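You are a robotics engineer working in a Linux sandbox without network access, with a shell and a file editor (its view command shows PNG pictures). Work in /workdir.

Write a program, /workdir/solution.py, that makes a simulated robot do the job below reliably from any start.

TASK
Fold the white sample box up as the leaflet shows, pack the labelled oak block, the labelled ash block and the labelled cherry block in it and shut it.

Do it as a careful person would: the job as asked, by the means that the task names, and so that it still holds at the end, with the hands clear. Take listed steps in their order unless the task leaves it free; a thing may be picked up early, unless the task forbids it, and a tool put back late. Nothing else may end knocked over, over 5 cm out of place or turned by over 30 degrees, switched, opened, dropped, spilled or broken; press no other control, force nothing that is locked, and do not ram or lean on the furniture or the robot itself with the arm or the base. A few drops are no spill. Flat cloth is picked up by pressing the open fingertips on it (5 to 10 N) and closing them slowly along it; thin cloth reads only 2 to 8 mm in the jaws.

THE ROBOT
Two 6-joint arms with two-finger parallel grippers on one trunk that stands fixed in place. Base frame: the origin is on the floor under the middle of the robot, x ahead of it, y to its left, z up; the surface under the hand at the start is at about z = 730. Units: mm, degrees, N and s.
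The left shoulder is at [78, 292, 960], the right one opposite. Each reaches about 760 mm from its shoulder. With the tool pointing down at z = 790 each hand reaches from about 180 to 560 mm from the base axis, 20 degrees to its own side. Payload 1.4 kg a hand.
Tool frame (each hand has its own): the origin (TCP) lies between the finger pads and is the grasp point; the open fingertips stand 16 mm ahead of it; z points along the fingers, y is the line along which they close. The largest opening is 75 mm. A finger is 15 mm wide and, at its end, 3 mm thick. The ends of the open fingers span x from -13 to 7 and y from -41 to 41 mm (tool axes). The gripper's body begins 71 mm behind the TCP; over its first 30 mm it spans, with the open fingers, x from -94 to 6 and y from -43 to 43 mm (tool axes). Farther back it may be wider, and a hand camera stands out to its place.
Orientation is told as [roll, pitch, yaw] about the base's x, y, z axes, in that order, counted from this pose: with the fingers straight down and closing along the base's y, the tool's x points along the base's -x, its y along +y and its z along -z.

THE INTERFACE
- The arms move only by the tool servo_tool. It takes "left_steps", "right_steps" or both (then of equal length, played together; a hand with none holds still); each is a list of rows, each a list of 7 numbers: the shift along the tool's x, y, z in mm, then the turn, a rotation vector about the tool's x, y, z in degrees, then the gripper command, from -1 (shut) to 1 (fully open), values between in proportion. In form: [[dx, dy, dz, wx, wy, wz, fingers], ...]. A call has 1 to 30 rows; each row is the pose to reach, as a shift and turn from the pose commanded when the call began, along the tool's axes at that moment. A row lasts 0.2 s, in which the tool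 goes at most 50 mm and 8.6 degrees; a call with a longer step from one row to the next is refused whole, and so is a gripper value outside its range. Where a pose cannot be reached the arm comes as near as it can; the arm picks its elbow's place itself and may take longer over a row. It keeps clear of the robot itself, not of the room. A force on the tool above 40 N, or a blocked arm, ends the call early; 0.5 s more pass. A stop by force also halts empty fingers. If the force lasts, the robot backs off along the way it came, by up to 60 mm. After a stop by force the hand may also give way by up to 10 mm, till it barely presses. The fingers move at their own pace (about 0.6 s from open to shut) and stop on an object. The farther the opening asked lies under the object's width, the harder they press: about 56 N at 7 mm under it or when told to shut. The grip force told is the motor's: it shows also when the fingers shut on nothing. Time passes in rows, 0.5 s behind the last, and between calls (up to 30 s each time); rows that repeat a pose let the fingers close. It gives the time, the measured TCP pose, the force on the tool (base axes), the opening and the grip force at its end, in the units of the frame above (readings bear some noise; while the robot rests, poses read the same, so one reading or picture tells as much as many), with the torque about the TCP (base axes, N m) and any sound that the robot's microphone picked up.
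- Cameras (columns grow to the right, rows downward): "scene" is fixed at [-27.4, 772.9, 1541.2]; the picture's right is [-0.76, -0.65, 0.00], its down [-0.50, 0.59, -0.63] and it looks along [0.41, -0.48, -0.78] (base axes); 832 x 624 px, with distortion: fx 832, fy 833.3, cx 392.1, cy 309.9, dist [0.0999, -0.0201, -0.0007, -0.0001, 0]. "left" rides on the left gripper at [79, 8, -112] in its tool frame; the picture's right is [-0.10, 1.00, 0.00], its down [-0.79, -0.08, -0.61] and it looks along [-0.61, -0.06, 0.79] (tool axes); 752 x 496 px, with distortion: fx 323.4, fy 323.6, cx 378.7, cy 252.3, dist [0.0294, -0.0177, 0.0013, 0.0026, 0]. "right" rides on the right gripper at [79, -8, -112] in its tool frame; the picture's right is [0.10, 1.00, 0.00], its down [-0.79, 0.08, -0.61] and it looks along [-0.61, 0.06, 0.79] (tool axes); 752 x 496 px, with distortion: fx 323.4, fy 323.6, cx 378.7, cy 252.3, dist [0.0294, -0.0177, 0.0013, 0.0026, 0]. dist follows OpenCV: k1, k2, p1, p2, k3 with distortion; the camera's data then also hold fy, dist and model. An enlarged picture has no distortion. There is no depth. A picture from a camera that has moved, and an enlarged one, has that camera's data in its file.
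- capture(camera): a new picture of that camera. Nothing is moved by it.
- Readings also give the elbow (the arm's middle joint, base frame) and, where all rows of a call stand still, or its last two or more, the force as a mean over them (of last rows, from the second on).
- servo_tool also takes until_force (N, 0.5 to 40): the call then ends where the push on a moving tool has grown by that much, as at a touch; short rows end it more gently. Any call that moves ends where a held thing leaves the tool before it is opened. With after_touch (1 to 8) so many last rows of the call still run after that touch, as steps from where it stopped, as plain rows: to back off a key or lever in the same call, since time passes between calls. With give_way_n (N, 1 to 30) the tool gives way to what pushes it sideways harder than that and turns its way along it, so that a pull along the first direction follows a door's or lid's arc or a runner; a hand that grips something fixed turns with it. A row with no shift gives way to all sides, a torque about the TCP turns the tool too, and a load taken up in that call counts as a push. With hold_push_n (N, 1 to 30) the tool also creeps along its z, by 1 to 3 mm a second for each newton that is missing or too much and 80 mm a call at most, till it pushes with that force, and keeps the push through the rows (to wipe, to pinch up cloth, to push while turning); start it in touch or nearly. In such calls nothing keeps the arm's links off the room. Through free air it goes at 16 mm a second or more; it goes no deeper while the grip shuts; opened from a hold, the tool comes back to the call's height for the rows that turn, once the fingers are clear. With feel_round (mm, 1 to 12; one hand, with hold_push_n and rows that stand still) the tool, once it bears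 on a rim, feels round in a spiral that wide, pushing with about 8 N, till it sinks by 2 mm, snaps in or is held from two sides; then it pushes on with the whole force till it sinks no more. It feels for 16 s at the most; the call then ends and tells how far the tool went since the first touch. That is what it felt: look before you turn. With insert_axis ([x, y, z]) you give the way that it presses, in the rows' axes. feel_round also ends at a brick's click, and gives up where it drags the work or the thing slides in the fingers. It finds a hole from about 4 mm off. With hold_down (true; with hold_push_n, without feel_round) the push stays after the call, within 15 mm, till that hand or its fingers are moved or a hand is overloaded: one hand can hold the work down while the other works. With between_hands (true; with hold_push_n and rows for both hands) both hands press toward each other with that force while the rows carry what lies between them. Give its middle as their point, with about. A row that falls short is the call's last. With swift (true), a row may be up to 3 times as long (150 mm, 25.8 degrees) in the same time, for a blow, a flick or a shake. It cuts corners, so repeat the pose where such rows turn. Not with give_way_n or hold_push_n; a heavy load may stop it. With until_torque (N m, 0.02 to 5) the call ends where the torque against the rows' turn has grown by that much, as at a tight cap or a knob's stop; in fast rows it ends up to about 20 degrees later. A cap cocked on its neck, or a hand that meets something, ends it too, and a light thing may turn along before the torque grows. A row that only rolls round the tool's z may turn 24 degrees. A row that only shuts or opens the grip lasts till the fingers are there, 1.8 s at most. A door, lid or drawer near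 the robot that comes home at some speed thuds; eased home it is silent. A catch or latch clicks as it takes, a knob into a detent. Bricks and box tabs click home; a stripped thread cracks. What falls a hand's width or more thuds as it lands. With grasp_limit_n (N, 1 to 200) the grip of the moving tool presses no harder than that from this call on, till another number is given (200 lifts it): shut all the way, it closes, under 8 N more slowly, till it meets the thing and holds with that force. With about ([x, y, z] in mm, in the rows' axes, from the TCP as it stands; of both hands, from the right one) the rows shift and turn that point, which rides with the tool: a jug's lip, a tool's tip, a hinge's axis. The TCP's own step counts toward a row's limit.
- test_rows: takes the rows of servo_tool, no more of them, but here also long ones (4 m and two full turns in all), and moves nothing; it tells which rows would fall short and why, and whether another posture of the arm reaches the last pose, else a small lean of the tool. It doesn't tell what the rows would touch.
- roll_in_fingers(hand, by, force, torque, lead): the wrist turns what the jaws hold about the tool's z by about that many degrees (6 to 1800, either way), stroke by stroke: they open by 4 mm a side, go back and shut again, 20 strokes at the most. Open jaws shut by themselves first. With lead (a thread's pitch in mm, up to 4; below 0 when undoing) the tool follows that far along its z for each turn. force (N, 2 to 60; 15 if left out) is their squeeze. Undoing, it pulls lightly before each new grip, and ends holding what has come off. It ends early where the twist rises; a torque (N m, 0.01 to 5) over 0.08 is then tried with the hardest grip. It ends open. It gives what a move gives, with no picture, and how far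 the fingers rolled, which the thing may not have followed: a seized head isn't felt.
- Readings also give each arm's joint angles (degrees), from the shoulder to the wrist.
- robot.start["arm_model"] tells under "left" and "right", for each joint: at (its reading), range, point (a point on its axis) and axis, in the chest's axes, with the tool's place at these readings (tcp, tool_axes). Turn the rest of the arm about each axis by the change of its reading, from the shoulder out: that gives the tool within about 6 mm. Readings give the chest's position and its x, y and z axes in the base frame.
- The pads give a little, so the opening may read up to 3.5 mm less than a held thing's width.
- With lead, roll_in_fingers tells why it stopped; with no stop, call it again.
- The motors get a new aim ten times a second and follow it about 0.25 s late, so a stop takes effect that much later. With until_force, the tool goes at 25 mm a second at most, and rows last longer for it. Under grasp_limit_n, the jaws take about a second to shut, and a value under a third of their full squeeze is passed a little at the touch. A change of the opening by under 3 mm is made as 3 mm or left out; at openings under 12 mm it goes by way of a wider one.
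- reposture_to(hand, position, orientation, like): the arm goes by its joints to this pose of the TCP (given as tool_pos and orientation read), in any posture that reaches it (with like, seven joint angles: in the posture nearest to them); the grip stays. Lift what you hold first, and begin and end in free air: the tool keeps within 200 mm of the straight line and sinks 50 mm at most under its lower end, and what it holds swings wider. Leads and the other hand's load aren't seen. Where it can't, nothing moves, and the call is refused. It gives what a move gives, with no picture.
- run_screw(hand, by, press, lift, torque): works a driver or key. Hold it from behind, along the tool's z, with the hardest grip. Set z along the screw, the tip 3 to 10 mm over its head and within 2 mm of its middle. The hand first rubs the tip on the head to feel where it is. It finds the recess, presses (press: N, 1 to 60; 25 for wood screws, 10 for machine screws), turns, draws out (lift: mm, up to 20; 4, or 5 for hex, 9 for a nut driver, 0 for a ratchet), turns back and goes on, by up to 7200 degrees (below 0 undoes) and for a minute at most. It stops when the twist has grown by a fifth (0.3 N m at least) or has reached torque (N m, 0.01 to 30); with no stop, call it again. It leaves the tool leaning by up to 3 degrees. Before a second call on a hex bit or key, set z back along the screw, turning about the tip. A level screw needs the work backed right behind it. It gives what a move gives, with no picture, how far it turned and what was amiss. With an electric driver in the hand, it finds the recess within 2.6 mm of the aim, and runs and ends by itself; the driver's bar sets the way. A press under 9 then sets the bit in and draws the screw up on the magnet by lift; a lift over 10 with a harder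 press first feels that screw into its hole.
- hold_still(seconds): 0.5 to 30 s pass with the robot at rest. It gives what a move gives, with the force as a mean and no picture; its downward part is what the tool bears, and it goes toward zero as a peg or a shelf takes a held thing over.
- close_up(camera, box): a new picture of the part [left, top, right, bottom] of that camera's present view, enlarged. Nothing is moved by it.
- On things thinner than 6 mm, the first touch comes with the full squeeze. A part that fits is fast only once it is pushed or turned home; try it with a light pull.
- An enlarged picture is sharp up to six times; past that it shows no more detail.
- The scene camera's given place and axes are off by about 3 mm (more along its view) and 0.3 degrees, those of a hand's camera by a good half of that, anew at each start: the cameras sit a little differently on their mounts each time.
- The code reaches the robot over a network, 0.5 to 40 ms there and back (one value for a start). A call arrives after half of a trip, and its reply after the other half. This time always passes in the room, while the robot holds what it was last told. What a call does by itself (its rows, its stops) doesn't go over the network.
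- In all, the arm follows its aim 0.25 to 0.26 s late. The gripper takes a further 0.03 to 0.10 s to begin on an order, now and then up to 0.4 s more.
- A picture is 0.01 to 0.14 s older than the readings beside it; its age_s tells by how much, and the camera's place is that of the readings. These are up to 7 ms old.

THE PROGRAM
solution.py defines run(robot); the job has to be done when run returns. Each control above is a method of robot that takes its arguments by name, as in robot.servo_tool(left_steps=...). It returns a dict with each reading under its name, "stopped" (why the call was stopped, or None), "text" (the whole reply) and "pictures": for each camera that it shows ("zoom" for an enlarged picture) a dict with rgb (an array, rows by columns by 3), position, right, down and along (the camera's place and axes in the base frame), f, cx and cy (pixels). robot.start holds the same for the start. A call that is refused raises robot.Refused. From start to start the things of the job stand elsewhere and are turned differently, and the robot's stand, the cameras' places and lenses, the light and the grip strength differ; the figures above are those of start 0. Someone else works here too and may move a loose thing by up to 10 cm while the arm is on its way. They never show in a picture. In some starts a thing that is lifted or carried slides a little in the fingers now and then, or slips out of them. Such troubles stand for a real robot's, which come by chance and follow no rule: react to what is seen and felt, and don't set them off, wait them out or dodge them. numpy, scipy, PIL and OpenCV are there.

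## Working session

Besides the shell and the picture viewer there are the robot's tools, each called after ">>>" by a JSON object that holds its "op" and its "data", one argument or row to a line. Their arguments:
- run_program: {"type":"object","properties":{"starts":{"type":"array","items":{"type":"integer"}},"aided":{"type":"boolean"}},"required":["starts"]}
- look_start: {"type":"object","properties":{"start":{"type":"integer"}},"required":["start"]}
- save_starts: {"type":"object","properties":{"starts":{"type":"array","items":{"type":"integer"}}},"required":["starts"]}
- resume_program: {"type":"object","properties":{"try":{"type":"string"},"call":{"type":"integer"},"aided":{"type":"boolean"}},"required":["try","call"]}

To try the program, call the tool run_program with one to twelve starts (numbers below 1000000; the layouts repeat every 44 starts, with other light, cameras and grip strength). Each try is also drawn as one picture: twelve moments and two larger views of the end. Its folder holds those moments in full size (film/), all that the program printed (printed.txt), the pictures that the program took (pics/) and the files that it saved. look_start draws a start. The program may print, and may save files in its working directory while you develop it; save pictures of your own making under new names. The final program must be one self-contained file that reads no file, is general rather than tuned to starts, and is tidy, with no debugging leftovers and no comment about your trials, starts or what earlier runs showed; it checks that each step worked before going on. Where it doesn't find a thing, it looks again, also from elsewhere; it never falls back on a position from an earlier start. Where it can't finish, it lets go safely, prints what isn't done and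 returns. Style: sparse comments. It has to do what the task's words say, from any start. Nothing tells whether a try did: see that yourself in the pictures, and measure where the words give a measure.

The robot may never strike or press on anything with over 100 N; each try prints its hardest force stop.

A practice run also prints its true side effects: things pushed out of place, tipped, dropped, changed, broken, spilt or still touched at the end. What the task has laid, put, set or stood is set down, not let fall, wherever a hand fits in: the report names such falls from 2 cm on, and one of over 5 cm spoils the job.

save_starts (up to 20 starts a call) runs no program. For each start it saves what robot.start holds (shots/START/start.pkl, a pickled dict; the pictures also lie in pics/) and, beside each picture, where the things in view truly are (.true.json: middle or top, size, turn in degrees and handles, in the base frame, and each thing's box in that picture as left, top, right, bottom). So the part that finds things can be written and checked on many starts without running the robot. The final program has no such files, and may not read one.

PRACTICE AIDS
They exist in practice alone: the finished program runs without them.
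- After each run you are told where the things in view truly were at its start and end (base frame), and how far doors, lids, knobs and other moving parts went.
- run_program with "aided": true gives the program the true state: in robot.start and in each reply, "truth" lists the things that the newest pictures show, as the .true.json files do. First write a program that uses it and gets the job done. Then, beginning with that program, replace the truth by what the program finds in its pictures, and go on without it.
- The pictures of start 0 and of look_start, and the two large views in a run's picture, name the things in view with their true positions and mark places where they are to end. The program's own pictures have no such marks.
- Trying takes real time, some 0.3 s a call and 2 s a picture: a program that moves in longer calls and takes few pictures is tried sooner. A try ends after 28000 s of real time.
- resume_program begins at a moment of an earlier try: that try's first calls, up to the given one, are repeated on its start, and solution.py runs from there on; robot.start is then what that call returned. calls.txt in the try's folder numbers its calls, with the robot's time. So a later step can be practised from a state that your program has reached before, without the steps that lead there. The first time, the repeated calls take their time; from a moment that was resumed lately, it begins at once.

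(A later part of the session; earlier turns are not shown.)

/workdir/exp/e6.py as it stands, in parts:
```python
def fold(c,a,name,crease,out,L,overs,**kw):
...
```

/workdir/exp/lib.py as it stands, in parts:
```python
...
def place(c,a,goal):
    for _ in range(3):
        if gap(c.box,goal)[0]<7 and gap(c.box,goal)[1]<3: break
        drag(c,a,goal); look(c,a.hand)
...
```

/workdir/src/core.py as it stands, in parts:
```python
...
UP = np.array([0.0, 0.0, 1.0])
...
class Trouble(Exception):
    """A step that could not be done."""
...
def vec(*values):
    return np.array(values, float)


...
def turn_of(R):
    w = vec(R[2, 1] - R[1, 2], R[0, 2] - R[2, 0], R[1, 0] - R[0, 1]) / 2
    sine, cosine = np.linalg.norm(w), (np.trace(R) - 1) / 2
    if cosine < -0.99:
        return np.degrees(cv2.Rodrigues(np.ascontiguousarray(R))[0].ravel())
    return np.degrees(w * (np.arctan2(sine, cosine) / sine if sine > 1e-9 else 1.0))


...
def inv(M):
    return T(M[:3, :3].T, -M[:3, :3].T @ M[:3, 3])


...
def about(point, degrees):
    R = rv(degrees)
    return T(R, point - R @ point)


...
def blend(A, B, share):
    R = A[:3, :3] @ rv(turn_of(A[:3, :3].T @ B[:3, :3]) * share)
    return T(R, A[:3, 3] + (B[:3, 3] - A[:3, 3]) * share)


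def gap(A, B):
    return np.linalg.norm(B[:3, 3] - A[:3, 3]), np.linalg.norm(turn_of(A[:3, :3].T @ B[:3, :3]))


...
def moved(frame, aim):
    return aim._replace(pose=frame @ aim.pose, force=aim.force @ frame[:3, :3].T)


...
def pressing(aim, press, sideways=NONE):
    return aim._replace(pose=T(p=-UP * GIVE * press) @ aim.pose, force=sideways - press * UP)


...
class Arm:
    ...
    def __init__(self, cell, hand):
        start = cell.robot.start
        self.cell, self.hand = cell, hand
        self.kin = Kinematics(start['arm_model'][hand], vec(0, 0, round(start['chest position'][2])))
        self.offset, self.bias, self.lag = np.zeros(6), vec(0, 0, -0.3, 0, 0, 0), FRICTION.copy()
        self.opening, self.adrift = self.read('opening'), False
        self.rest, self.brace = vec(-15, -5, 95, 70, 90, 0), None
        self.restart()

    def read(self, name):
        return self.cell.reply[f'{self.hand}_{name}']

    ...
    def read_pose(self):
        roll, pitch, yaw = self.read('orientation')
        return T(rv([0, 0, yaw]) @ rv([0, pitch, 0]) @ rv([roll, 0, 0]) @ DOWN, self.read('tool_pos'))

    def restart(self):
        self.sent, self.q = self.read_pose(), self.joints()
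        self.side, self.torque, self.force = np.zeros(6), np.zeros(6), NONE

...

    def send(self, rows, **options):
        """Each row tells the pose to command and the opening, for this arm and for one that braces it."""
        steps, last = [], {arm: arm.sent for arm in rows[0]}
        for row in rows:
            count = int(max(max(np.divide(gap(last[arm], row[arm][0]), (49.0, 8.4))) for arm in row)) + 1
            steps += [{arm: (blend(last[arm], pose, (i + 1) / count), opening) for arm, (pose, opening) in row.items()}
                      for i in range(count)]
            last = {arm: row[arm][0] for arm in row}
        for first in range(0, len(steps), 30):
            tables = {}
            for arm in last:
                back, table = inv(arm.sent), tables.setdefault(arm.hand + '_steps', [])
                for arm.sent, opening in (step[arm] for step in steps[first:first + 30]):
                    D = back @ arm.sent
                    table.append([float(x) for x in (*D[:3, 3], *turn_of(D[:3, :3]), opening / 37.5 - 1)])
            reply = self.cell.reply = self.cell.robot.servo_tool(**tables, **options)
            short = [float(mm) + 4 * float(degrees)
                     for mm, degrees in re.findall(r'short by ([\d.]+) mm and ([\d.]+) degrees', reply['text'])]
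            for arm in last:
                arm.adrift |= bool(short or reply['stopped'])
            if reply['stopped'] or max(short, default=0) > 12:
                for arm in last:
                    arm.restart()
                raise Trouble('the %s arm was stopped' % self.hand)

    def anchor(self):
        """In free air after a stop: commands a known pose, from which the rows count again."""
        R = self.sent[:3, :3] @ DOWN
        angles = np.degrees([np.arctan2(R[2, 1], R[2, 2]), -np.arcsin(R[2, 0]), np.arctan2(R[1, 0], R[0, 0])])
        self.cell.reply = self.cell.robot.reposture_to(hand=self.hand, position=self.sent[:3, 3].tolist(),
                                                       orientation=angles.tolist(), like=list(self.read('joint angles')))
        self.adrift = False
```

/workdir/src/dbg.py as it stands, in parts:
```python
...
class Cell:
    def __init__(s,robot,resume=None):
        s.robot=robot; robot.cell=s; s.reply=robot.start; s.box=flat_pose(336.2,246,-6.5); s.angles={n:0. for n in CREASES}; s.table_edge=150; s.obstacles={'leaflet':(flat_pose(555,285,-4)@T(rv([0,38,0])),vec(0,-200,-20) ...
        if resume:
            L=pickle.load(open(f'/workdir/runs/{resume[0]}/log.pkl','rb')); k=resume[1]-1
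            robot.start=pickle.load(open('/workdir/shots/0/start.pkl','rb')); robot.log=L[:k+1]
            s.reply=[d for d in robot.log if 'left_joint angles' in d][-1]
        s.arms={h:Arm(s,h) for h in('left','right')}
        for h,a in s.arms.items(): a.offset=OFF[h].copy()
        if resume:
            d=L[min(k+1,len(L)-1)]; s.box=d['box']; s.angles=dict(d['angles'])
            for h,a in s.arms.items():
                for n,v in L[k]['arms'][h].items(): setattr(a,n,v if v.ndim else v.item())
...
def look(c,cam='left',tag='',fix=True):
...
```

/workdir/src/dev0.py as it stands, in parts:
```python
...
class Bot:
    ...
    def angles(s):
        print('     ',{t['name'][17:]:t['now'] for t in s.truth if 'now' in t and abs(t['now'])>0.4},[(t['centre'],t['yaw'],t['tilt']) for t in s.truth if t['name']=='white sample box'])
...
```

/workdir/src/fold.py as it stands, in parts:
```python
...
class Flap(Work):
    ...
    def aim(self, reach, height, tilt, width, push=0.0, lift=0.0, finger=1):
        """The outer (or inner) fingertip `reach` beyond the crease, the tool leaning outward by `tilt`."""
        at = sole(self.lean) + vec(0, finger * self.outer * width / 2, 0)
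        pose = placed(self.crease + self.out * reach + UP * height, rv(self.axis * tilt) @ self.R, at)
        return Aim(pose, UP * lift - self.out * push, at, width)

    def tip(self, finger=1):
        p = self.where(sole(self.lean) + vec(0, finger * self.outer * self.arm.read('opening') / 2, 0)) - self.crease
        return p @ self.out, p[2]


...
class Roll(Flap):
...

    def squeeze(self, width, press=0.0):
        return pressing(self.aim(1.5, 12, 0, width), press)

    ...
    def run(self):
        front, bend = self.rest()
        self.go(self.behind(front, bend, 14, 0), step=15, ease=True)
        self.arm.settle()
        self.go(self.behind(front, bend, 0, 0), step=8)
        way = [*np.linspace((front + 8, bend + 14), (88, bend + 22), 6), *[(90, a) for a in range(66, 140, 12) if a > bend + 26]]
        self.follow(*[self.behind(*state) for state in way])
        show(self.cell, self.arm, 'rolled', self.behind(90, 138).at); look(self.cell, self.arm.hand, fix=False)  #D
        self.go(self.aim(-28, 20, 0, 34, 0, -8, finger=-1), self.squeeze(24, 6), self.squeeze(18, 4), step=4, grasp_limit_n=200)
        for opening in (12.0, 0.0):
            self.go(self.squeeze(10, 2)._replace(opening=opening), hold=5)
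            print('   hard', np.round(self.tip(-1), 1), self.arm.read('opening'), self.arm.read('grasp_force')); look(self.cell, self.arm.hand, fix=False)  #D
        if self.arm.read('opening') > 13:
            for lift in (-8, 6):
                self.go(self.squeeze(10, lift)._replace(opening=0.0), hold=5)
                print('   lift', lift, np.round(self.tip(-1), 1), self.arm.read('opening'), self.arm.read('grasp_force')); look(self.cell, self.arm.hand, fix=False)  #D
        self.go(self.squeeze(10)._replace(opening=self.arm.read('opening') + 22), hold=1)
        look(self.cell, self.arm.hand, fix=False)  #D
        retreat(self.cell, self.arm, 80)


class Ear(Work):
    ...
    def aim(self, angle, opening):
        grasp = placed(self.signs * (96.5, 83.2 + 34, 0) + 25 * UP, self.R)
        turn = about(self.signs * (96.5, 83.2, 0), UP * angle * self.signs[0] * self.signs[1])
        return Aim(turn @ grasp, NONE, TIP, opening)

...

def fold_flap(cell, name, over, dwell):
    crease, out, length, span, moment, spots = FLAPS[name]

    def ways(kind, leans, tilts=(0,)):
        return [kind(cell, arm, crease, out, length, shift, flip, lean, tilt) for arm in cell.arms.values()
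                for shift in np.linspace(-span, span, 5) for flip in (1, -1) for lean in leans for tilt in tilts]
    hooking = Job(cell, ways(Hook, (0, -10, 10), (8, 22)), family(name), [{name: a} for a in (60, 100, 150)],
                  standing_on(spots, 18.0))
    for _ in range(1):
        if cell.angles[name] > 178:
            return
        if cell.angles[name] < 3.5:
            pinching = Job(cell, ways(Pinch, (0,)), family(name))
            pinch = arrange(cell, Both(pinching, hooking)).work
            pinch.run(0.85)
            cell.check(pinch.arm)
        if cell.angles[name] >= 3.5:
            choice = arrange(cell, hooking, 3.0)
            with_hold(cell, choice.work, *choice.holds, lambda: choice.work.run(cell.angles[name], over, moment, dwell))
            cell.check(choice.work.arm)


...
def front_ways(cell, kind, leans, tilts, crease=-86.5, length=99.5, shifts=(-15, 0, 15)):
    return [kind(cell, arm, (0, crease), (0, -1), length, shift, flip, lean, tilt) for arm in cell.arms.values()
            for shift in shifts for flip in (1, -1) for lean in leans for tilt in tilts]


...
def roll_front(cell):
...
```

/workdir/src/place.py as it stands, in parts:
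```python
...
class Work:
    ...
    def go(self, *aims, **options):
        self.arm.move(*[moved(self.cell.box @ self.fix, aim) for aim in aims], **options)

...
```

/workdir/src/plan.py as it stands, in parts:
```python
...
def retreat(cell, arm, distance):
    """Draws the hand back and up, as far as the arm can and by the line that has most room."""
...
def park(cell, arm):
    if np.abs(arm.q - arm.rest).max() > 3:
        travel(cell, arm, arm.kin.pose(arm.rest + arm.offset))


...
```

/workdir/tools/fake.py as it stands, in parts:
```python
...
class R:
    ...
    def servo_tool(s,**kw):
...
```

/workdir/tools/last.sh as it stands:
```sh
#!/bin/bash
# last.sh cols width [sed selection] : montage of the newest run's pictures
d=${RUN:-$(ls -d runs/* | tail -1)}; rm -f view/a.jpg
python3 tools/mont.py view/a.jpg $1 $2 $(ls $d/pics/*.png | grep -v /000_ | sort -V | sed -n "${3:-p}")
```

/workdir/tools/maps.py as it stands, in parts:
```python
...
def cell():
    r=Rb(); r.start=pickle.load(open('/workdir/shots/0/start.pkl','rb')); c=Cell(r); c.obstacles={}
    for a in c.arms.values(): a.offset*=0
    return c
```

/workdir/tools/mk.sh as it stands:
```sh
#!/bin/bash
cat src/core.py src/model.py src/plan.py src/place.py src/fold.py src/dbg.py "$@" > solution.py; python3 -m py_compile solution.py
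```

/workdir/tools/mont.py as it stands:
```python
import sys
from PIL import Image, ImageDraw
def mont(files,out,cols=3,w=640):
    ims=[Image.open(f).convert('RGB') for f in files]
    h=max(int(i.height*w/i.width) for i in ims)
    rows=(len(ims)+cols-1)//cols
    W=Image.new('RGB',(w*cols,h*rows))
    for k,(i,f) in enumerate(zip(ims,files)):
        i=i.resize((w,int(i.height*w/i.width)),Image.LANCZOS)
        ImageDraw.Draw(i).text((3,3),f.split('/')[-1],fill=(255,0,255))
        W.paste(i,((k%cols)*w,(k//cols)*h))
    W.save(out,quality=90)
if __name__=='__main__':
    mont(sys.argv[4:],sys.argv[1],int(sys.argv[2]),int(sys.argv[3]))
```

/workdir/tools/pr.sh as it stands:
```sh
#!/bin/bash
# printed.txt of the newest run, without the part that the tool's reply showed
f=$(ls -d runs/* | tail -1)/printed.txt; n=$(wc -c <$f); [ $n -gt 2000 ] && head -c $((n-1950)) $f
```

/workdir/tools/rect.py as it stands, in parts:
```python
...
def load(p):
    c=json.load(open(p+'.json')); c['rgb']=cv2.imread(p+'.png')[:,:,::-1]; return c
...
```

View /workdir/view/a.jpg

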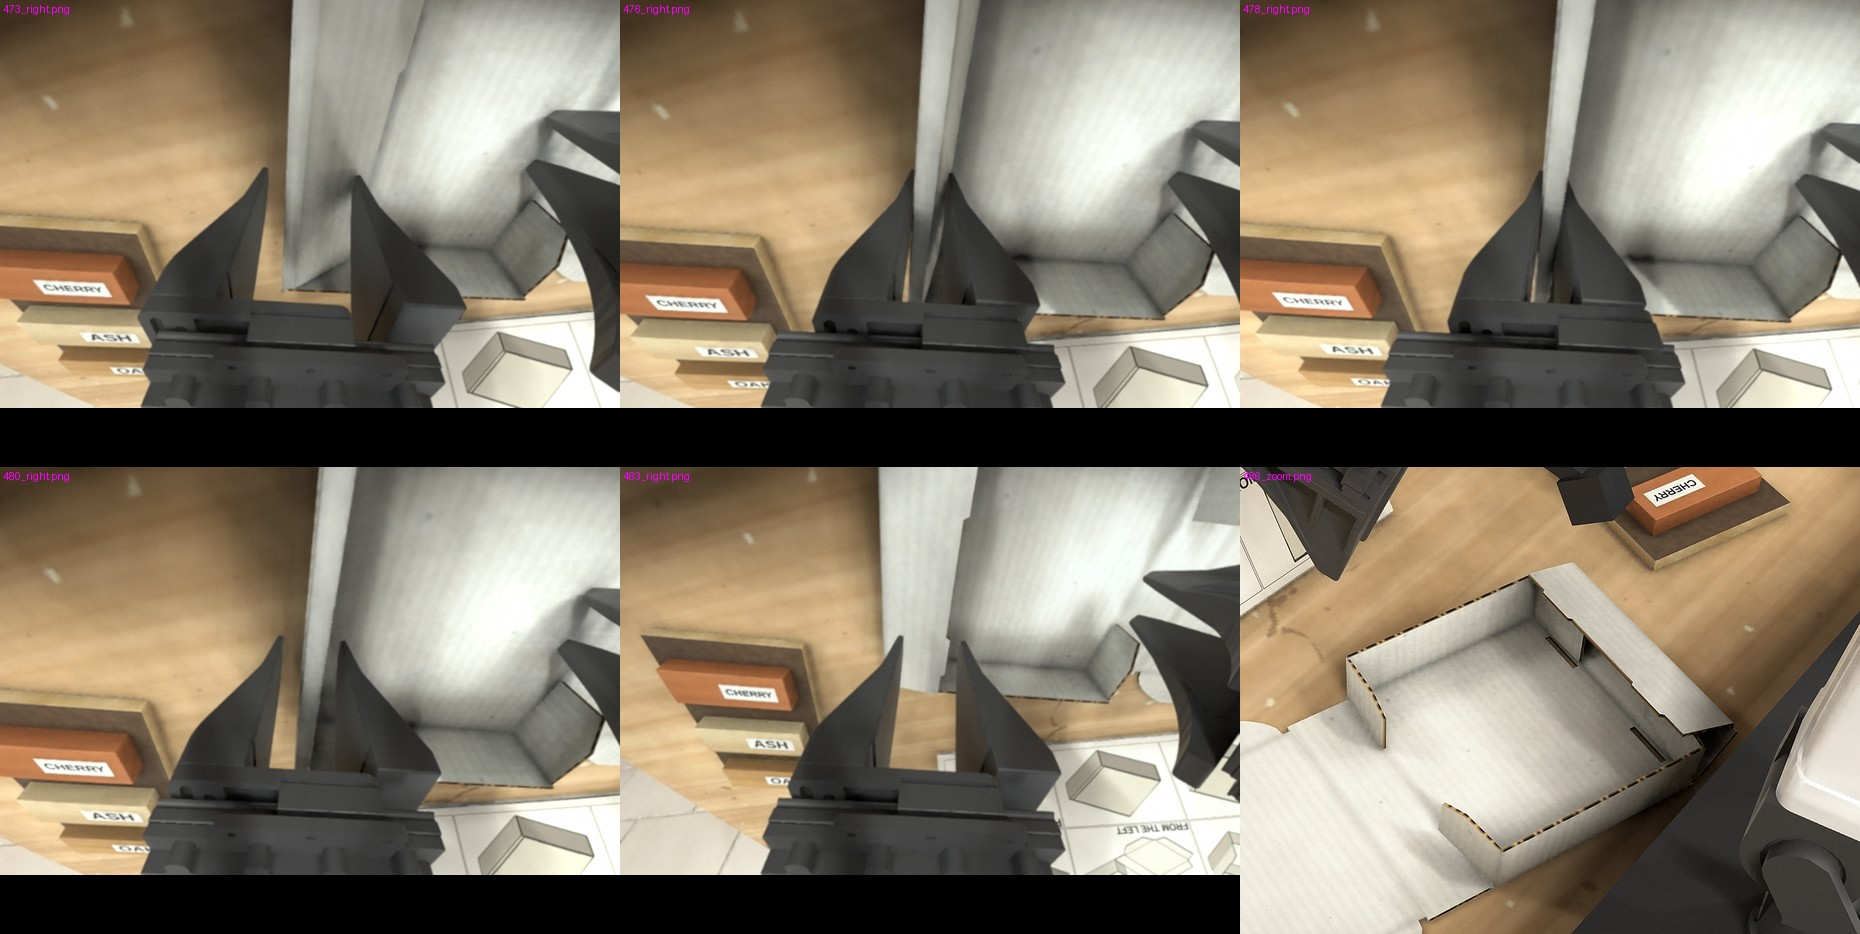

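```bash
cd /workdir; cat > exp/e22.py <<'E'
RESUME=('052_start0',419)
def main(c):
    w=[w for w in front_ways(c,Roll,(0,),(0,)) if w.arm.hand=='right' and w.crease[0]>10 and w.R[0,0]<0][0]
    a=w.arm
    def say(tag):
        t={t['name'][17:]:t['now'] for t in c.reply.get('truth') or [] if 'now' in t}
        print(tag,np.round(w.tip(-1),1),a.read('opening'),a.read('grasp_force'),[t.get(k) for k in('front wall','wall top','inner wall')])
    for lim in (25,14,9):
        w.go(w.squeeze(10,2)._replace(opening=0.0),hold=6,grasp_limit_n=lim); say(lim)
    w.go(pressing(w.aim(1.5,8,0,10),16)._replace(opening=0.0),hold=6,step=2); say('down')
    w.go(pressing(w.aim(1.5,8,0,10),16)._replace(opening=0.0),hold=6,grasp_limit_n=6); say(6)
    w.go(w.squeeze(10,0)._replace(opening=30.0),hold=10); say('open')
    retreat(c,a,80); say('away')
    look(c,'right')
E
tools/mk.sh exp/e22.py
```

```text
(no output)
```

>>> {"op": "resume_program", "data": {
  "try": "052_start0",
  "call": 419,
  "aided": true
}}

```text
start 0: the program ran to its end; ended at 904 s after 8 calls; force stops 0; side effects: sample box is still touched; picture: runs/053_start0/film.png
truly, at the start (base frame, mm): white sample box middle [336.0, 246.0, 731.0], turned -7.0 degrees; labelled oak block middle [517.0, -143.0, 751.0], turned 71.0 degrees; white sample box inside top [336.0, 248.0, 733.0], turned -7.0 degrees; labelled ash block middle [441.0, -117.0, 751.0], turned 71.0 degrees; labelled cherry block middle [366.0, -90.0, 751.0], turned 71.0 degrees; order board middle [441.0, -117.0, 736.0], turned 71.0 degrees; white sample box inner wall middle [317.0, 82.0, 731.0], turned to 0.0 degrees (shut 90.0, open 0.0); white sample box front wall middle [324.0, 136.0, 731.0],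 turned to -0.0 degrees (shut 90.0, open 0.0); white sample box wall top middle [320.0, 109.0, 731.0], turned to -0.0 degrees (shut 90.0, open 0.0); white sample box left front ear middle [204.0, 148.0, 731.0], turned to -0.0 degrees (shut 90.0, open 0.0); white sample box left side middle [216.0, 260.0, 731.0], turned to 0.0 degrees (shut 90.0, open 0.0); white sample box right front ear middle [443.0, 121.0, 731.0], turned to -0.0 degrees (shut 90.0, open 0.0); white sample box right side middle [456.0, 232.0, 731.0], turned to 0.0 degrees (shut 90.0, open 0.0); white sample box back wall middle [349.0, 356.0, 731.0], turned to -0.0 degrees (shut 90.0, open 0.0); white sample box left back ear middle [229.0, 369.0, 731.0], turned to 0.0 degrees (shut 90.0, open 0.0); white sample box right back ear middle [469.0, 342.0, 731.0], turned to 0.0 degrees (shut 90.0, open 0.0)
truly, at the end (base frame, mm): white sample box middle [325.0, 205.0, 731.0], turned -18.0 degrees; labelled oak block middle [517.0, -143.0, 751.0], turned 71.0 degrees; white sample box inside top [325.0, 207.0, 733.0], turned -18.0 degrees; labelled ash block middle [441.0, -117.0, 751.0], turned 71.0 degrees; labelled cherry block middle [366.0, -90.0, 751.0], turned 71.0 degrees; white sample box back wall middle [360.0, 310.0, 731.0], turned to 0.0 degrees (shut 90.0, open 0.0); white sample box wall top middle [299.0, 126.0, 780.0], turned to 81.6 degrees (shut 90.0, open 0.0); white sample box left back ear middle [286.0, 311.0, 756.0], turned to 80.3 degrees (shut 90.0, open 0.0); white sample box right back ear middle [417.0, 264.0, 755.0], turned to 87.2 degrees (shut 90.0, open 0.0); white sample box inner wall middle [300.0, 130.0, 757.0], turned to 97.5 degrees (shut 90.0, open 0.0);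 white sample box front wall middle [298.0, 123.0, 756.0], turned to 89.5 degrees (shut 90.0, open 0.0); white sample box right front ear middle [362.0, 105.0, 755.0], turned to 89.6 degrees (shut 90.0, open 0.0); white sample box left side middle [233.0, 236.0, 756.0], turned to 88.8 degrees (shut 90.0, open 0.0); white sample box right side middle [416.0, 175.0, 756.0], turned to 90.3 degrees (shut 90.0, open 0.0); white sample box left front ear middle [234.0, 147.0, 756.0], turned to 89.6 degrees (shut 90.0, open 0.0); white sample box lid middle [393.0, 411.0, 731.0], turned to -0.0 degrees (shut 90.0, open 0.0)
truly, parts that move: white sample box inner wall turns from 90 (shut) to 0 (open) degrees: 0 at the start, 0 to 110.3 on the way, 97.5 at the end; white sample box front wall turns from 90 (shut) to 0 (open) degrees: -0 at the start, -0 to 90.7 on the way, 89.5 at the end; white sample box wall top turns from 90 (shut) to 0 (open) degrees: -0 at the start, -0 to 97.6 on the way, 81.6 at the end; white sample box left front ear turns from 90 (shut) to 0 (open) degrees: -0 at the start, -0 to 97.1 on the way, 89.6 at the end; white sample box left side turns from 90 (shut) to 0 (open) degrees: 0 at the start, 0 to 90.3 on the way, 88.8 at the end; white sample box right front ear turns from 90 (shut) to 0 (open) degrees: -0 at the start, -0 to 94.4 on the way, 89.6 at the end; white sample box right side turns from 90 (shut) to 0 (open) degrees: 0 at the start, 0 to 91 on the way, 90.3 at the end; white sample box back wall turns from 90 (shut) to 0 (open) degrees: -0 at the start, -0 to -0 on the way, 0 at the end
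25 [-8.1 14.5] 8.8 23.7 [90.0, 69.8, 110.3]
14 [-8.2 14.5] 8.9 18.0 [90.0, 69.8, 110.2]
9 [-8.3 14.5] 9.1 11.2 [90.0, 69.8, 110.2]
  !! 423 None {'heard': 'click, click'}
down [-6.7  6.6] 9.4 10.4 [89.6, 81.0, 99.5]
6 [-6.5 -2.8] 9.4 6.5 [89.6, 81.8, 98.6]
open [-19.3  16.9] 30.4 0.1 [89.5, 81.6, 97.5]
away [-16.1  92.8] 30.4 0.2 [89.5, 81.6, 97.5]
427  front=90 inner=98 -be=80 -fe=90 -side=89 +be=87 +fe=90 +side=90 wall top=82 (325, 205, 731, -18, 0)
```

```bash
cd /workdir; python3 - <<'E'
s=open('src/fold.py').read()
old=s[s.index("        self.go(self.aim(-28, 20, 0, 34, 0, -8, finger=-1)"):s.index("        retreat(self.cell, self.arm, 80)")]
new='''        self.go(self.aim(-28, 22, 0, 34, 0, -8, finger=-1), self.squeeze(24, 6), self.squeeze(18, 4), step=4, grasp_limit_n=200)
        self.go(self.squeeze(10, 2, 0), hold=8)
        print('   hard', np.round(self.tip(-1), 1), self.arm.read('opening'), self.arm.read('grasp_force'))  #D
        self.go(self.squeeze(10, 2, 0), hold=6, grasp_limit_n=9)
        self.go(self.squeeze(10, 16, 0, 8), hold=6, step=2)
        print('   down', np.round(self.tip(-1), 1), self.arm.read('opening'), self.arm.read('grasp_force'))  #D
        self.go(self.squeeze(10, 0, 30), hold=2)
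'''
s=s.replace(old,new).replace('''    def squeeze(self, width, press=0.0):
        return pressing(self.aim(1.5, 12, 0, width), press)''','''    def squeeze(self, width, press=0.0, opening=None, height=14.0):
        return pressing(self.aim(1.5, height, 0, width), press)._replace(opening=width if opening is None else opening)''')
s=s.replace("def fold_flap(cell, name, over, dwell):","def fold_flap(cell, name, over, dwell, done=78):").replace("    for _ in range(1):\n        if cell.angles[name] > 178:","    for _ in range(3):\n        if cell.angles[name] > done:")
open('src/fold.py','w').write(s)
E
cat > exp/e23.py <<'E'
RESUME=('051_start0',386)
def main(c):
    c.spy=lambda *a:None
    roll_front(c)
    fold_flap(c,'wing+',160,4)
    fold_flap(c,'wing-',160,4)
    fold_flap(c,'tuck',172,4)
    for a in c.arms.values(): park(c,a)
    look(c,((0,100,20),240))
E
tools/mk.sh exp/e23.py; cat tools/fake.py | head -60
```

```text
# dry run of solution.py with an ideal robot (no contact): python3 tools/fake.py [start]
import sys,pickle,numpy as np,time
G={}; exec(open('/workdir/solution.py').read(),G)
st=pickle.load(open(f'/workdir/shots/{sys.argv[1] if len(sys.argv)>1 else 0}/start.pkl','rb'))
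class R:
    Refused=RuntimeError
    def __init__(s):
        s.start=st; s.r={k:v for k,v in st.items() if k not in('pictures','arm_model')}; s.n=0; s.r["stopped"]=None; s.r["text"]=""
        s.kin={h:G['Kinematics'](st['arm_model'][h],np.array([0,0,960.])) for h in('left','right')}
        s.M={h:s.kin[h].pose(np.array(st[h+'_joint angles'])[G['JOINTS']]) for h in s.kin}
    def servo_tool(s,**kw):
        s.n+=1
        for h in s.kin:
            rows=kw.get(h+'_steps')
            if rows:
                r=rows[-1]; s.M[h]=s.M[h]@G['T'](G['rv'](r[3:6]),r[:3]); q=s.kin[h].inverse(s.M[h][None])[0][0]
                q=s.cell.arms[h].q if hasattr(s,'cell') else q; s.r[h+'_joint angles']=list(np.insert(q,2,0)); s.r[h+'_opening']=(r[6]+1)*37.5; n=len(rows)
        s.r['time']+=0.5+0.2*n
        return dict(s.r)
    def __getattr__(s,n): return lambda **kw: {**s.r,'pictures':{}}
C=G['Cell']; i0=C.__init__
def init(c,*a,**k): i0(c,*a,**k); R.cell=c
C.__init__=init
def wrap_(cls,f):
    r=G[cls].run
    def run(w,*a): x=r(w,*a); f(w); return x
    G[cls].run=run
def nm(w): return ([n for n,f in G['FLAPS'].items() if np.allclose(f[1],w.out[:2]) and abs(f[2]-w.length)<.01]+['inner'])[0]
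wrap_('Raise',lambda w:w.cell.angles.update(front=13.,top=44.,inner=4.)); wrap_('Roll',lambda w:w.cell.angles.update({n:90. for n in('front','top','inner','side+','side-','front ear+','front ear-')})); wrap_('Pinch',lambda w:w.cell.angles.update({nm(w):6.})); wrap_('Hook',lambda w:w.cell.angles.update({nm(w):70.}))
wrap_('Ear',lambda w:w.cell.angles.update({w.name:75.}))
import os; os.chdir('/tmp'); t=time.time(); r=R(); G['run'](r); print('calls',r.n,'time',round(r.r['time']),'cpu',round(time.time()-t,1))
```

>>> {"op": "resume_program", "data": {
  "try": "051_start0",
  "call": 386,
  "aided": true
}}

```text
start 0: the program ran to its end; ended at 882 s after 26 calls; force stops 0; side effects: sample box front is still touched; sample box inner is still touched; picture: runs/054_start0/film.png
truly, at the start (base frame, mm): white sample box middle [336.0, 246.0, 731.0], turned -7.0 degrees; labelled oak block middle [517.0, -143.0, 751.0], turned 71.0 degrees; white sample box inside top [336.0, 248.0, 733.0], turned -7.0 degrees; labelled ash block middle [441.0, -117.0, 751.0], turned 71.0 degrees; labelled cherry block middle [366.0, -90.0, 751.0], turned 71.0 degrees; order board middle [441.0, -117.0, 736.0], turned 71.0 degrees; white sample box inner wall middle [317.0, 82.0, 731.0], turned to 0.0 degrees (shut 90.0, open 0.0); white sample box front wall middle [324.0, 136.0, 731.0], turned to -0.0 degrees (shut 90.0, open 0.0); white sample box wall top middle [320.0, 109.0, 731.0], turned to -0.0 degrees (shut 90.0, open 0.0); white sample box left front ear middle [204.0, 148.0, 731.0], turned to -0.0 degrees (shut 90.0, open 0.0); white sample box left side middle [216.0, 260.0, 731.0], turned to 0.0 degrees (shut 90.0, open 0.0); white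 sample box right front ear middle [443.0, 121.0, 731.0], turned to -0.0 degrees (shut 90.0, open 0.0); white sample box right side middle [456.0, 232.0, 731.0], turned to 0.0 degrees (shut 90.0, open 0.0); white sample box back wall middle [349.0, 356.0, 731.0], turned to -0.0 degrees (shut 90.0, open 0.0); white sample box left back ear middle [229.0, 369.0, 731.0], turned to 0.0 degrees (shut 90.0, open 0.0); white sample box right back ear middle [469.0, 342.0, 731.0], turned to 0.0 degrees (shut 90.0, open 0.0)
truly, at the end (base frame, mm): white sample box middle [324.0, 205.0, 732.0], turned -18.0 degrees; labelled oak block middle [517.0, -143.0, 751.0], turned 71.0 degrees; white sample box inside top [325.0, 207.0, 733.0], turned -18.0 degrees; labelled ash block middle [441.0, -117.0, 751.0], turned 71.0 degrees; labelled cherry block middle [366.0, -90.0, 751.0], turned 71.0 degrees; white sample box wall top middle [298.0, 127.0, 779.0], turned to 97.9 degrees (shut 90.0, open 0.0); white sample box inner wall middle [303.0, 141.0, 758.0], turned to 51.7 degrees (shut 90.0, open 0.0); white sample box front wall middle [297.0, 123.0, 756.0], turned to 90.5 degrees (shut 90.0, open 0.0); white sample box back wall middle [359.0, 310.0, 731.0], turned to 0.1 degrees (shut 90.0, open 0.0); white sample box right front ear middle [362.0, 105.0, 756.0], turned to 90.2 degrees (shut 90.0, open 0.0); white sample box left back ear middle [286.0, 311.0, 755.0], turned to 80.3 degrees (shut 90.0, open 0.0); white sample box right back ear middle [417.0, 264.0, 755.0], turned to 87.2 degrees (shut 90.0, open 0.0); white sample box left front ear middle [234.0, 147.0, 756.0], turned to 90.0 degrees (shut 90.0, open 0.0); white sample box right side middle [416.0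, 175.0, 756.0], turned to 90.4 degrees (shut 90.0, open 0.0); white sample box left side middle [233.0, 236.0, 756.0], turned to 90.3 degrees (shut 90.0, open 0.0); white sample box lid middle [392.0, 411.0, 731.0], turned to -0.0 degrees (shut 90.0, open 0.0)
truly, parts that move: white sample box inner wall turns from 90 (shut) to 0 (open) degrees: 0 at the start, 0 to 51.7 on the way, 51.7 at the end; white sample box front wall turns from 90 (shut) to 0 (open) degrees: -0 at the start, -0 to 90.7 on the way, 90.5 at the end; white sample box wall top turns from 90 (shut) to 0 (open) degrees: -0 at the start, -0 to 98 on the way, 97.9 at the end; white sample box left front ear turns from 90 (shut) to 0 (open) degrees: -0 at the start, -0 to 96.8 on the way, 90 at the end; white sample box left side turns from 90 (shut) to 0 (open) degrees: 0 at the start, 0 to 90.4 on the way, 90.3 at the end; white sample box right front ear turns from 90 (shut) to 0 (open) degrees: -0 at the start, -0 to 93.5 on the way, 90.2 at the end; white sample box right side turns from 90 (shut) to 0 (open) degrees: 0 at the start, 0 to 91 on the way, 90.4 at the end; white sample box back wall turns from 90 (shut) to 0 (open) degrees: -0 at the start, -0 to 0.1 on the way, 0.1 at the end
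score 15 Roll right [ 15.  -86.5   0. ] 0 [-1.  0.  0.] 0 hold [ 0. 65.  3.] [ 0.1 -0.6 -0.8] -18.0
409 rolled r at [ 15.7 -51.6  28.4] err [0.7 4.6 2.6] F [ -2.6 -12.2  -2.8] g 46.7 0.3
410  front=91 inner=25 -be=80 -fe=91 -side=90 +be=87 +fe=92 +side=90 wall top=98 (324, 205, 731, -18, 0)
  !! 411 stopped in row 5 (right hand): the held thing left the tool; the commanded pose is now the measured one {}
TROUBLE the right arm was stopped
412  inner=52 +fe=90 (324, 205, 732, -18, 0)
```

```bash
cd /workdir; tools/pr.sh; tools/last.sh 4 450
```

```text
(no output)
```

```bash
cd /workdir && python3 - <<'E'
s=open('src/core.py').read()
old=s[s.index("    def send(self, rows, **options):"):s.index("    def anchor(self):")]
new='''    def send(self, rows, **options):
        """Each row tells the pose to command and the opening, for this arm and for one that braces it."""
        arms, again = list(rows[0]), 0
        while rows:
            steps, last = [], {arm: arm.sent for arm in arms}
            for row in rows:
                count = int(max(max(np.divide(gap(last[arm], row[arm][0]), (49.0, 8.4))) for arm in arms)) + 1
                steps += [{arm: (blend(last[arm], row[arm][0], (i + 1) / count), row[arm][1]) for arm in arms}
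                          for i in range(count)]
                last = {arm: row[arm][0] for arm in arms}
            tables, rows = {}, steps[30:]
            for arm in arms:
                back, table = inv(arm.sent), tables.setdefault(arm.hand + '_steps', [])
                for arm.sent, opening in (step[arm] for step in steps[:30]):
                    D = back @ arm.sent
                    table.append([float(x) for x in (*D[:3, 3], *turn_of(D[:3, :3]), opening / 37.5 - 1)])
            reply = self.cell.reply = self.cell.robot.servo_tool(**tables, **options)
            self.cell.heard += reply.get('heard') or ''
            short = [float(mm) + 4 * float(degrees)
                     for mm, degrees in re.findall(r'short by ([\\d.]+) mm and ([\\d.]+) degrees', reply['text'])]
            for arm in arms:
                arm.adrift |= bool(short or reply['stopped'])
            # A pad that merely comes off the card stops the call too.
            parted = re.search(r'row (\\d+).*left the tool', reply['stopped'] or '')
            if parted and not self.laden and again < 4:
                rows, again = steps[max(int(parted.group(1)) - 2, 0):], again + 1
                for arm in arms:
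                    arm.sent = arm.read_pose()
            elif reply['stopped'] or max(short, default=0) > 12:
                for arm in arms:
                    arm.restart()
                raise Trouble('the %s arm was stopped' % self.hand)

'''
s=s.replace(old,new).replace("self.opening, self.adrift = self.read('opening'), False","self.opening, self.adrift, self.laden = self.read('opening'), False, False")
open('src/core.py','w').write(s)
s=open('src/dbg.py').read()
s=s.replace("s.robot=robot; robot.cell=s;","s.robot=robot; s.heard=''; robot.cell=s;")
open('src/dbg.py','w').write(s)
E
tools/mk.sh exp/e23.py
```

```text
(no output)
```

>>> {"op": "resume_program", "data": {
  "try": "051_start0",
  "call": 386,
  "aided": true
}}

```text
start 0: the program ran to its end; ended at 893 s after 31 calls; force stops 1, the hardest at 40 N; side effects: sample box front is still touched; sample box inner is still touched; picture: runs/055_start0/film.png
truly, at the start (base frame, mm): white sample box middle [336.0, 246.0, 731.0], turned -7.0 degrees; labelled oak block middle [517.0, -143.0, 751.0], turned 71.0 degrees; white sample box inside top [336.0, 248.0, 733.0], turned -7.0 degrees; labelled ash block middle [441.0, -117.0, 751.0], turned 71.0 degrees; labelled cherry block middle [366.0, -90.0, 751.0], turned 71.0 degrees; order board middle [441.0, -117.0, 736.0], turned 71.0 degrees; white sample box inner wall middle [317.0, 82.0, 731.0], turned to 0.0 degrees (shut 90.0, open 0.0); white sample box front wall middle [324.0, 136.0, 731.0], turned to -0.0 degrees (shut 90.0, open 0.0); white sample box wall top middle [320.0, 109.0, 731.0], turned to -0.0 degrees (shut 90.0, open 0.0); white sample box left front ear middle [204.0, 148.0, 731.0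], turned to -0.0 degrees (shut 90.0, open 0.0); white sample box left side middle [216.0, 260.0, 731.0], turned to 0.0 degrees (shut 90.0, open 0.0); white sample box right front ear middle [443.0, 121.0, 731.0], turned to -0.0 degrees (shut 90.0, open 0.0); white sample box right side middle [456.0, 232.0, 731.0], turned to 0.0 degrees (shut 90.0, open 0.0); white sample box back wall middle [349.0, 356.0, 731.0], turned to -0.0 degrees (shut 90.0, open 0.0); white sample box left back ear middle [229.0, 369.0, 731.0], turned to 0.0 degrees (shut 90.0, open 0.0); white sample box right back ear middle [469.0, 342.0, 731.0], turned to 0.0 degrees (shut 90.0, open 0.0)
truly, at the end (base frame, mm): white sample box middle [323.0, 203.0, 732.0], turned -19.0 degrees; labelled oak block middle [517.0, -143.0, 751.0], turned 71.0 degrees; white sample box inside top [324.0, 204.0, 733.0], turned -19.0 degrees; labelled ash block middle [441.0, -117.0, 751.0], turned 71.0 degrees; labelled cherry block middle [366.0, -90.0, 751.0], turned 71.0 degrees; white sample box inner wall middle [301.0, 137.0, 759.0], turned to 65.4 degrees (shut 90.0, open 0.0); white sample box front wall middle [295.0, 120.0, 756.0], turned to 88.1 degrees (shut 90.0, open 0.0); white sample box wall top middle [296.0, 123.0, 780.0], turned to 87.2 degrees (shut 90.0, open 0.0); white sample box right front ear middle [360.0, 102.0, 755.0], turned to 89.5 degrees (shut 90.0, open 0.0); white sample box back wall middle [359.0, 308.0, 732.0], turned to 0.0 degrees (shut 90.0, open 0.0); white sample box left back ear middle [285.0, 308.0, 756.0], turned to 80.3 degrees (shut 90.0, open 0.0); white sample box right back ear middle [416.0, 261.0, 755.0], turned to 87.2 degrees (shut 90.0, open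 0.0); white sample box left front ear middle [233.0, 145.0, 756.0], turned to 89.5 degrees (shut 90.0, open 0.0); white sample box right side middle [415.0, 172.0, 756.0], turned to 90.4 degrees (shut 90.0, open 0.0); white sample box left side middle [232.0, 234.0, 756.0], turned to 89.1 degrees (shut 90.0, open 0.0); white sample box lid middle [392.0, 408.0, 731.0], turned to -0.0 degrees (shut 90.0, open 0.0)
truly, parts that move: white sample box inner wall turns from 90 (shut) to 0 (open) degrees: 0 at the start, 0 to 75.5 on the way, 65.4 at the end; white sample box front wall turns from 90 (shut) to 0 (open) degrees: -0 at the start, -0 to 90.7 on the way, 88.1 at the end; white sample box wall top turns from 90 (shut) to 0 (open) degrees: -0 at the start, -0 to 98.1 on the way, 87.2 at the end; white sample box left front ear turns from 90 (shut) to 0 (open) degrees: -0 at the start, -0 to 99 on the way, 89.5 at the end; white sample box left side turns from 90 (shut) to 0 (open) degrees: 0 at the start, 0 to 90.5 on the way, 89.1 at the end; white sample box right front ear turns from 90 (shut) to 0 (open) degrees: -0 at the start, -0 to 94.3 on the way, 89.5 at the end; white sample box right side turns from 90 (shut) to 0 (open) degrees: 0 at the start, 0 to 91 on the way, 90.4 at the end; white sample box back wall turns from 90 (shut) to 0 (open) degrees: -0 at the start, -0 to -0 on the way, 0 at the end
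score 15 Roll right [ 15.  -86.5   0. ] 0 [-1.  0.  0.] 0 hold [ 0. 65.  3.] [ 0.1 -0.6 -0.8] -18.0
409 rolled r at [ 15.4 -51.7  27.8] err [0.4 4.5 2. ] F [-0.4 -0.8 -4. ] g 46.7 0.1
410  front=91 inner=25 -be=80 -fe=91 -side=90 +be=87 +fe=92 +side=90 wall top=98 (324, 205, 731, -18, 0)
  !! 411 stopped in row 5 (right hand): the held thing left the tool; the commanded pose is now the measured one {}
   hard [-17.3  16.7] 18.2 43.4
   down [-15.   13.1] 18.2 12.0
  !! 416 stopped in row 2 (right hand): the force on the tool passed its limit at 40 N (the readings are from after the stop); the commanded pose is now the measured one {}
TROUBLE the right arm was stopped
417  front=88 inner=65 -fe=90 +fe=90 wall top=87 (323, 203, 732, -19, 0)
```

```bash
cd /workdir; tools/pr.sh; tools/last.sh 4 450
```

```text
(no output)
```

```bash
cd /workdir && cat > tools/rows.py <<'E'
# rows.py run first last hand : readings per call
import pickle,sys,glob,numpy as np
np.set_printoptions(suppress=True,precision=1,linewidth=200)
d=glob.glob(f'/workdir/runs/{sys.argv[1]}*')[0]; L=pickle.load(open(d+'/log.pkl','rb')); h=sys.argv[4]
for i in range(int(sys.argv[2])-1,min(len(L),int(sys.argv[3]))):
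    r=L[i]
    if h+'_opening' not in r: continue
    a=r['arms'][h]; B=r['box'][:3,:3].T
    print(i+1,r['time'],'open',r[h+'_opening'],float(a['opening']),'G',r[h+'_grasp_force'],'lead',B@(a['sent'][:3,3]-r[h+'_tool_pos']),'pos',B@(r[h+'_tool_pos']-r['box'][:3,3]),'ori',r[h+'_orientation'],'F',-B@r[h+'_force'],{t['name'][17:]:t['now'] for t in r.get('truth') or [] if any(k in t['name'] for k in sys.argv[5:]) and 'now' in t})
E
python3 tools/rows.py 055 408 417 right inner top 'front w'; python3 tools/rows.py 052 413 420 right inner top 'front w'
```

```text
408 879.0 open 50.8 50.76134284388734 G 0.0 lead [ -3.1  -8.6 -12. ] pos [ 11.5 -69.2  52.9] ori [2.2, -1.8, -14.2] F [ -3.9 -12.6  -3.9] {'wall top': 97.9, 'inner wall': 25.0, 'front wall': 90.6}
409 880.2 open 46.7 46.29750561187373 G 0.1 lead [ -2.  -13.6 -13.6] pos [ 11.9 -68.9  51.3] ori [3.0, -2.1, -14.2] F [-0.4 -0.8 -4. ] {'wall top': 98.1, 'inner wall': 25.3, 'front wall': 90.6}
411 882.2 open 23.0 18.0 G 3.2 lead [  7.   -7.3 -10.1] pos [ 12.2 -68.8  42.2] ori [2.1, -1.9, -14.3] F [-1.1 -1.4 -1.8] {'inner wall': 56.3, 'wall top': 97.8, 'front wall': 90.5}
412 884.0 open 20.4 18.0 G 20.4 lead [ 4.4 -5.1 -8.7] pos [ 14.8 -71.   40.8] ori [2.2, -2.2, -14.5] F [-1.6 -6.5 -2.5] {'inner wall': 62.6, 'front wall': 89.0, 'wall top': 96.1}
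413 886.5 open 18.2 0.0 G 43.4 lead [ 3.8 -5.  -1.5] pos [ 15.2 -71.8  41.1] ori [2.7, -2.2, -14.5] F [-0.1 -5.3 -1.6] {'inner wall': 75.2, 'front wall': 89.5, 'wall top': 87.0}
414 888.4 open 18.5 0.0 G 13.2 lead [ 3.9 -4.8 -1.5] pos [ 15.1 -72.1  41.1] ori [2.7, -2.2, -14.5] F [-0.2 -4.2  0. ] {'inner wall': 75.3, 'front wall': 89.2, 'wall top': 87.2}
415 892.2 open 18.2 0.0 G 12.0 lead [  2.8 -41.1 -70.5] pos [ 13.7 -73.6  37.3] ori [2.3, -1.8, -14.3] F [  0.3   0.3 -21.2] {'inner wall': 75.5, 'front wall': 88.6, 'wall top': 87.6}
416 893.1 open 30.7 30.0 G 1.9 lead [ 3.7 -2.4 26.8] pos [ 15.7 -68.8  25.6] ori [3.2, -2.4, -14.5] F [-0.2 -1.5 -0.5] {'inner wall': 65.4, 'front wall': 88.1, 'wall top': 87.2}
413 880.1 open 46.7 46.29750561187373 G 0.1 lead [ -2.4 -12.2 -12.5] pos [ 11.6 -68.3  52. ] ori [3.0, -2.2, -14.1] F [-2.1 -8.5 -5. ] {'wall top': 97.6, 'inner wall': 26.4, 'front wall': 89.4}
415 882.8 open 20.4 18.0 G 19.6 lead [ 4.4 -5.6 -8.8] pos [ 14.2 -70.9  38.3] ori [2.2, -2.1, -14.4] F [-0.5 -3.  -1.7] {'inner wall': 69.2, 'front wall': 89.2, 'wall top': 91.4}
416 884.7 open 17.0 12.0 G 32.2 lead [ 4.1 -4.7 -1.6] pos [ 14.4 -72.5  38.6] ori [2.7, -2.2, -14.4] F [-0.6 -2.8 -0.5] {'inner wall': 86.1, 'front wall': 89.8, 'wall top': 79.6}
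418 886.5 open 8.5 0.0 G 56.0 lead [ 4.1 -1.1 -2.1] pos [ 14.3 -76.1  39.1] ori [2.2, -2.1, -14.2] F [-1.6 -8.5 -1.1] {'inner wall': 110.3, 'front wall': 90.0, 'wall top': 69.8}
420 887.6 open 30.5 30.5 G 0.0 lead [2.8 2.6 5.7] pos [ 15.2 -77.   39.7] ori [2.1, -2.0, -14.3] F [-0.  -0.3  1.9] {'inner wall': 108.5, 'front wall': 89.8, 'wall top': 69.6}
```

```bash
cd /workdir; cat > exp/e24.py <<'E'
RESUME=('055_start0',413)
def main(c):
    w=[w for w in front_ways(c,Roll,(0,),(0,)) if w.arm.hand=='right' and w.crease[0]>10 and w.R[0,0]<0][0]
    a=w.arm
    def say(tag):
        t={t['name'][17:]:t['now'] for t in c.reply.get('truth') or [] if 'now' in t}
        print(tag,np.round(w.tip(-1),1),a.read('opening'),a.read('grasp_force'),a.read('orientation'),[t.get(k) for k in('front wall','wall top','inner wall')])
    base=w.squeeze(10,0,0,16)
    w.go(base,hold=10); say('wait')
    w.go(base._replace(force=5*UP),hold=5); say('up5')
    for tilt in (3,0,-3,0):
        w.go(w.aim(1.5,16,tilt,10)._replace(opening=0.),hold=5); say('tilt %d'%tilt)
    for lean in (8,-8,0):
        w.go(moved(about(vec(15,-83,35),(0,lean,0)),base),hold=5); say('lean %d'%lean)
E
tools/mk.sh exp/e24.py
```

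```text
(no output)
```

>>> {"op": "resume_program", "data": {
  "try": "055_start0",
  "call": 413,
  "aided": true
}}

```text
start 0: the program ran to its end; ended at 905 s after 9 calls; force stops 0; side effects: sample box is still touched; sample box front is still touched; sample box inner is still touched; picture: runs/056_start0/film.png
truly, at the start (base frame, mm): white sample box middle [336.0, 246.0, 731.0], turned -7.0 degrees; labelled oak block middle [517.0, -143.0, 751.0], turned 71.0 degrees; white sample box inside top [336.0, 248.0, 733.0], turned -7.0 degrees; labelled ash block middle [441.0, -117.0, 751.0], turned 71.0 degrees; labelled cherry block middle [366.0, -90.0, 751.0], turned 71.0 degrees; order board middle [441.0, -117.0, 736.0], turned 71.0 degrees; white sample box inner wall middle [317.0, 82.0, 731.0], turned to 0.0 degrees (shut 90.0, open 0.0); white sample box front wall middle [324.0, 136.0, 731.0], turned to -0.0 degrees (shut 90.0, open 0.0); white sample box wall top middle [320.0, 109.0, 731.0], turned to -0.0 degrees (shut 90.0, open 0.0); white sample box left front ear middle [204.0, 148.0, 731.0], turned to -0.0 degrees (shut 90.0, open 0.0); white sample box left side middle [216.0, 260.0, 731.0], turned to 0.0 degrees (shut 90.0, open 0.0); white sample box right front ear middle [443.0, 121.0, 731.0], turned to -0.0 degrees (shut 90.0, open 0.0); white sample box right side middle [456.0, 232.0, 731.0], turned to 0.0 degrees (shut 90.0, open 0.0); white sample box back wall middle [349.0, 356.0, 731.0], turned to -0.0 degrees (shut 90.0, open 0.0); white sample box left back ear middle [229.0, 369.0, 731.0], turned to 0.0 degrees (shut 90.0, open 0.0); white sample box right back ear middle [469.0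, 342.0, 731.0], turned to 0.0 degrees (shut 90.0, open 0.0)
truly, at the end (base frame, mm): white sample box middle [325.0, 205.0, 731.0], turned -18.0 degrees; labelled oak block middle [517.0, -143.0, 751.0], turned 71.0 degrees; white sample box inside top [325.0, 207.0, 733.0], turned -18.0 degrees; labelled ash block middle [441.0, -117.0, 751.0], turned 71.0 degrees; labelled cherry block middle [366.0, -90.0, 751.0], turned 71.0 degrees; white sample box inner wall middle [300.0, 129.0, 758.0], turned to 109.8 degrees (shut 90.0, open 0.0); white sample box front wall middle [298.0, 123.0, 756.0], turned to 90.2 degrees (shut 90.0, open 0.0); white sample box wall top middle [299.0, 127.0, 781.0], turned to 70.4 degrees (shut 90.0, open 0.0); white sample box back wall middle [359.0, 311.0, 731.0], turned to 0.0 degrees (shut 90.0, open 0.0); white sample box right front ear middle [363.0, 105.0, 755.0], turned to 89.7 degrees (shut 90.0, open 0.0); white sample box left back ear middle [285.0, 311.0, 756.0], turned to 80.3 degrees (shut 90.0, open 0.0); white sample box right back ear middle [417.0, 264.0, 755.0], turned to 87.2 degrees (shut 90.0, open 0.0); white sample box left front ear middle [234.0, 148.0, 756.0], turned to 89.7 degrees (shut 90.0, open 0.0); white sample box right side middle [416.0, 175.0, 756.0], turned to 90.4 degrees (shut 90.0, open 0.0); white sample box left side middle [232.0, 236.0, 756.0], turned to 88.4 degrees (shut 90.0, open 0.0); white sample box lid middle [392.0, 411.0, 732.0], turned to -0.0 degrees (shut 90.0, open 0.0)
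truly, parts that move: white sample box inner wall turns from 90 (shut) to 0 (open) degrees: 0 at the start, 0 to 112.4 on the way, 109.8 at the end; white sample box front wall turns from 90 (shut) to 0 (open) degrees: -0 at the start, -0 to 90.7 on the way, 90.2 at the end; white sample box wall top turns from 90 (shut) to 0 (open) degrees: -0 at the start, -0 to 98.1 on the way, 70.4 at the end; white sample box left front ear turns from 90 (shut) to 0 (open) degrees: -0 at the start, -0 to 99 on the way, 89.7 at the end; white sample box left side turns from 90 (shut) to 0 (open) degrees: 0 at the start, 0 to 90.5 on the way, 88.4 at the end; white sample box right front ear turns from 90 (shut) to 0 (open) degrees: -0 at the start, -0 to 94.3 on the way, 89.7 at the end; white sample box right side turns from 90 (shut) to 0 (open) degrees: 0 at the start, 0 to 91 on the way, 90.4 at the end; white sample box back wall turns from 90 (shut) to 0 (open) degrees: -0 at the start, -0 to 1.1 on the way, 0 at the end
wait [-8.9 20.8] 9.1 32.3 [2.0, -2.2, -14.1] [90.0, 69.8, 110.2]
up5 [-9.  20.9] 8.6 56.1 [2.0, -2.1, -14.0] [89.9, 70.6, 109.6]
tilt 3 [-9.5 18.2] 9.1 56.0 [5.0, -2.2, -14.1] [90.0, 67.5, 112.4]
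tilt 0 [-8.2 16.6] 8.4 56.2 [1.9, -2.1, -13.8] [89.9, 71.7, 108.5]
tilt -3 [-8.7 19.9] 8.6 55.4 [-1.3, -1.8, -13.7] [90.5, 73.5, 106.7]
tilt 0 [-8.6 17.9] 8.4 56.5 [1.8, -1.9, -14.1] [89.9, 72.1, 108.1]
lean 8 [-7.4 17.5] 8.4 55.6 [1.3, 3.4, -13.8] [90.3, 71.7, 108.5]
lean -8 [-9.4 17.4] 8.6 56.0 [2.3, -8.0, -14.4] [89.9, 70.3, 109.8]
lean 0 [-7.6 16.3] 8.4 56.2 [1.2, -4.1, -14.0] [90.2, 70.4, 109.8]
```

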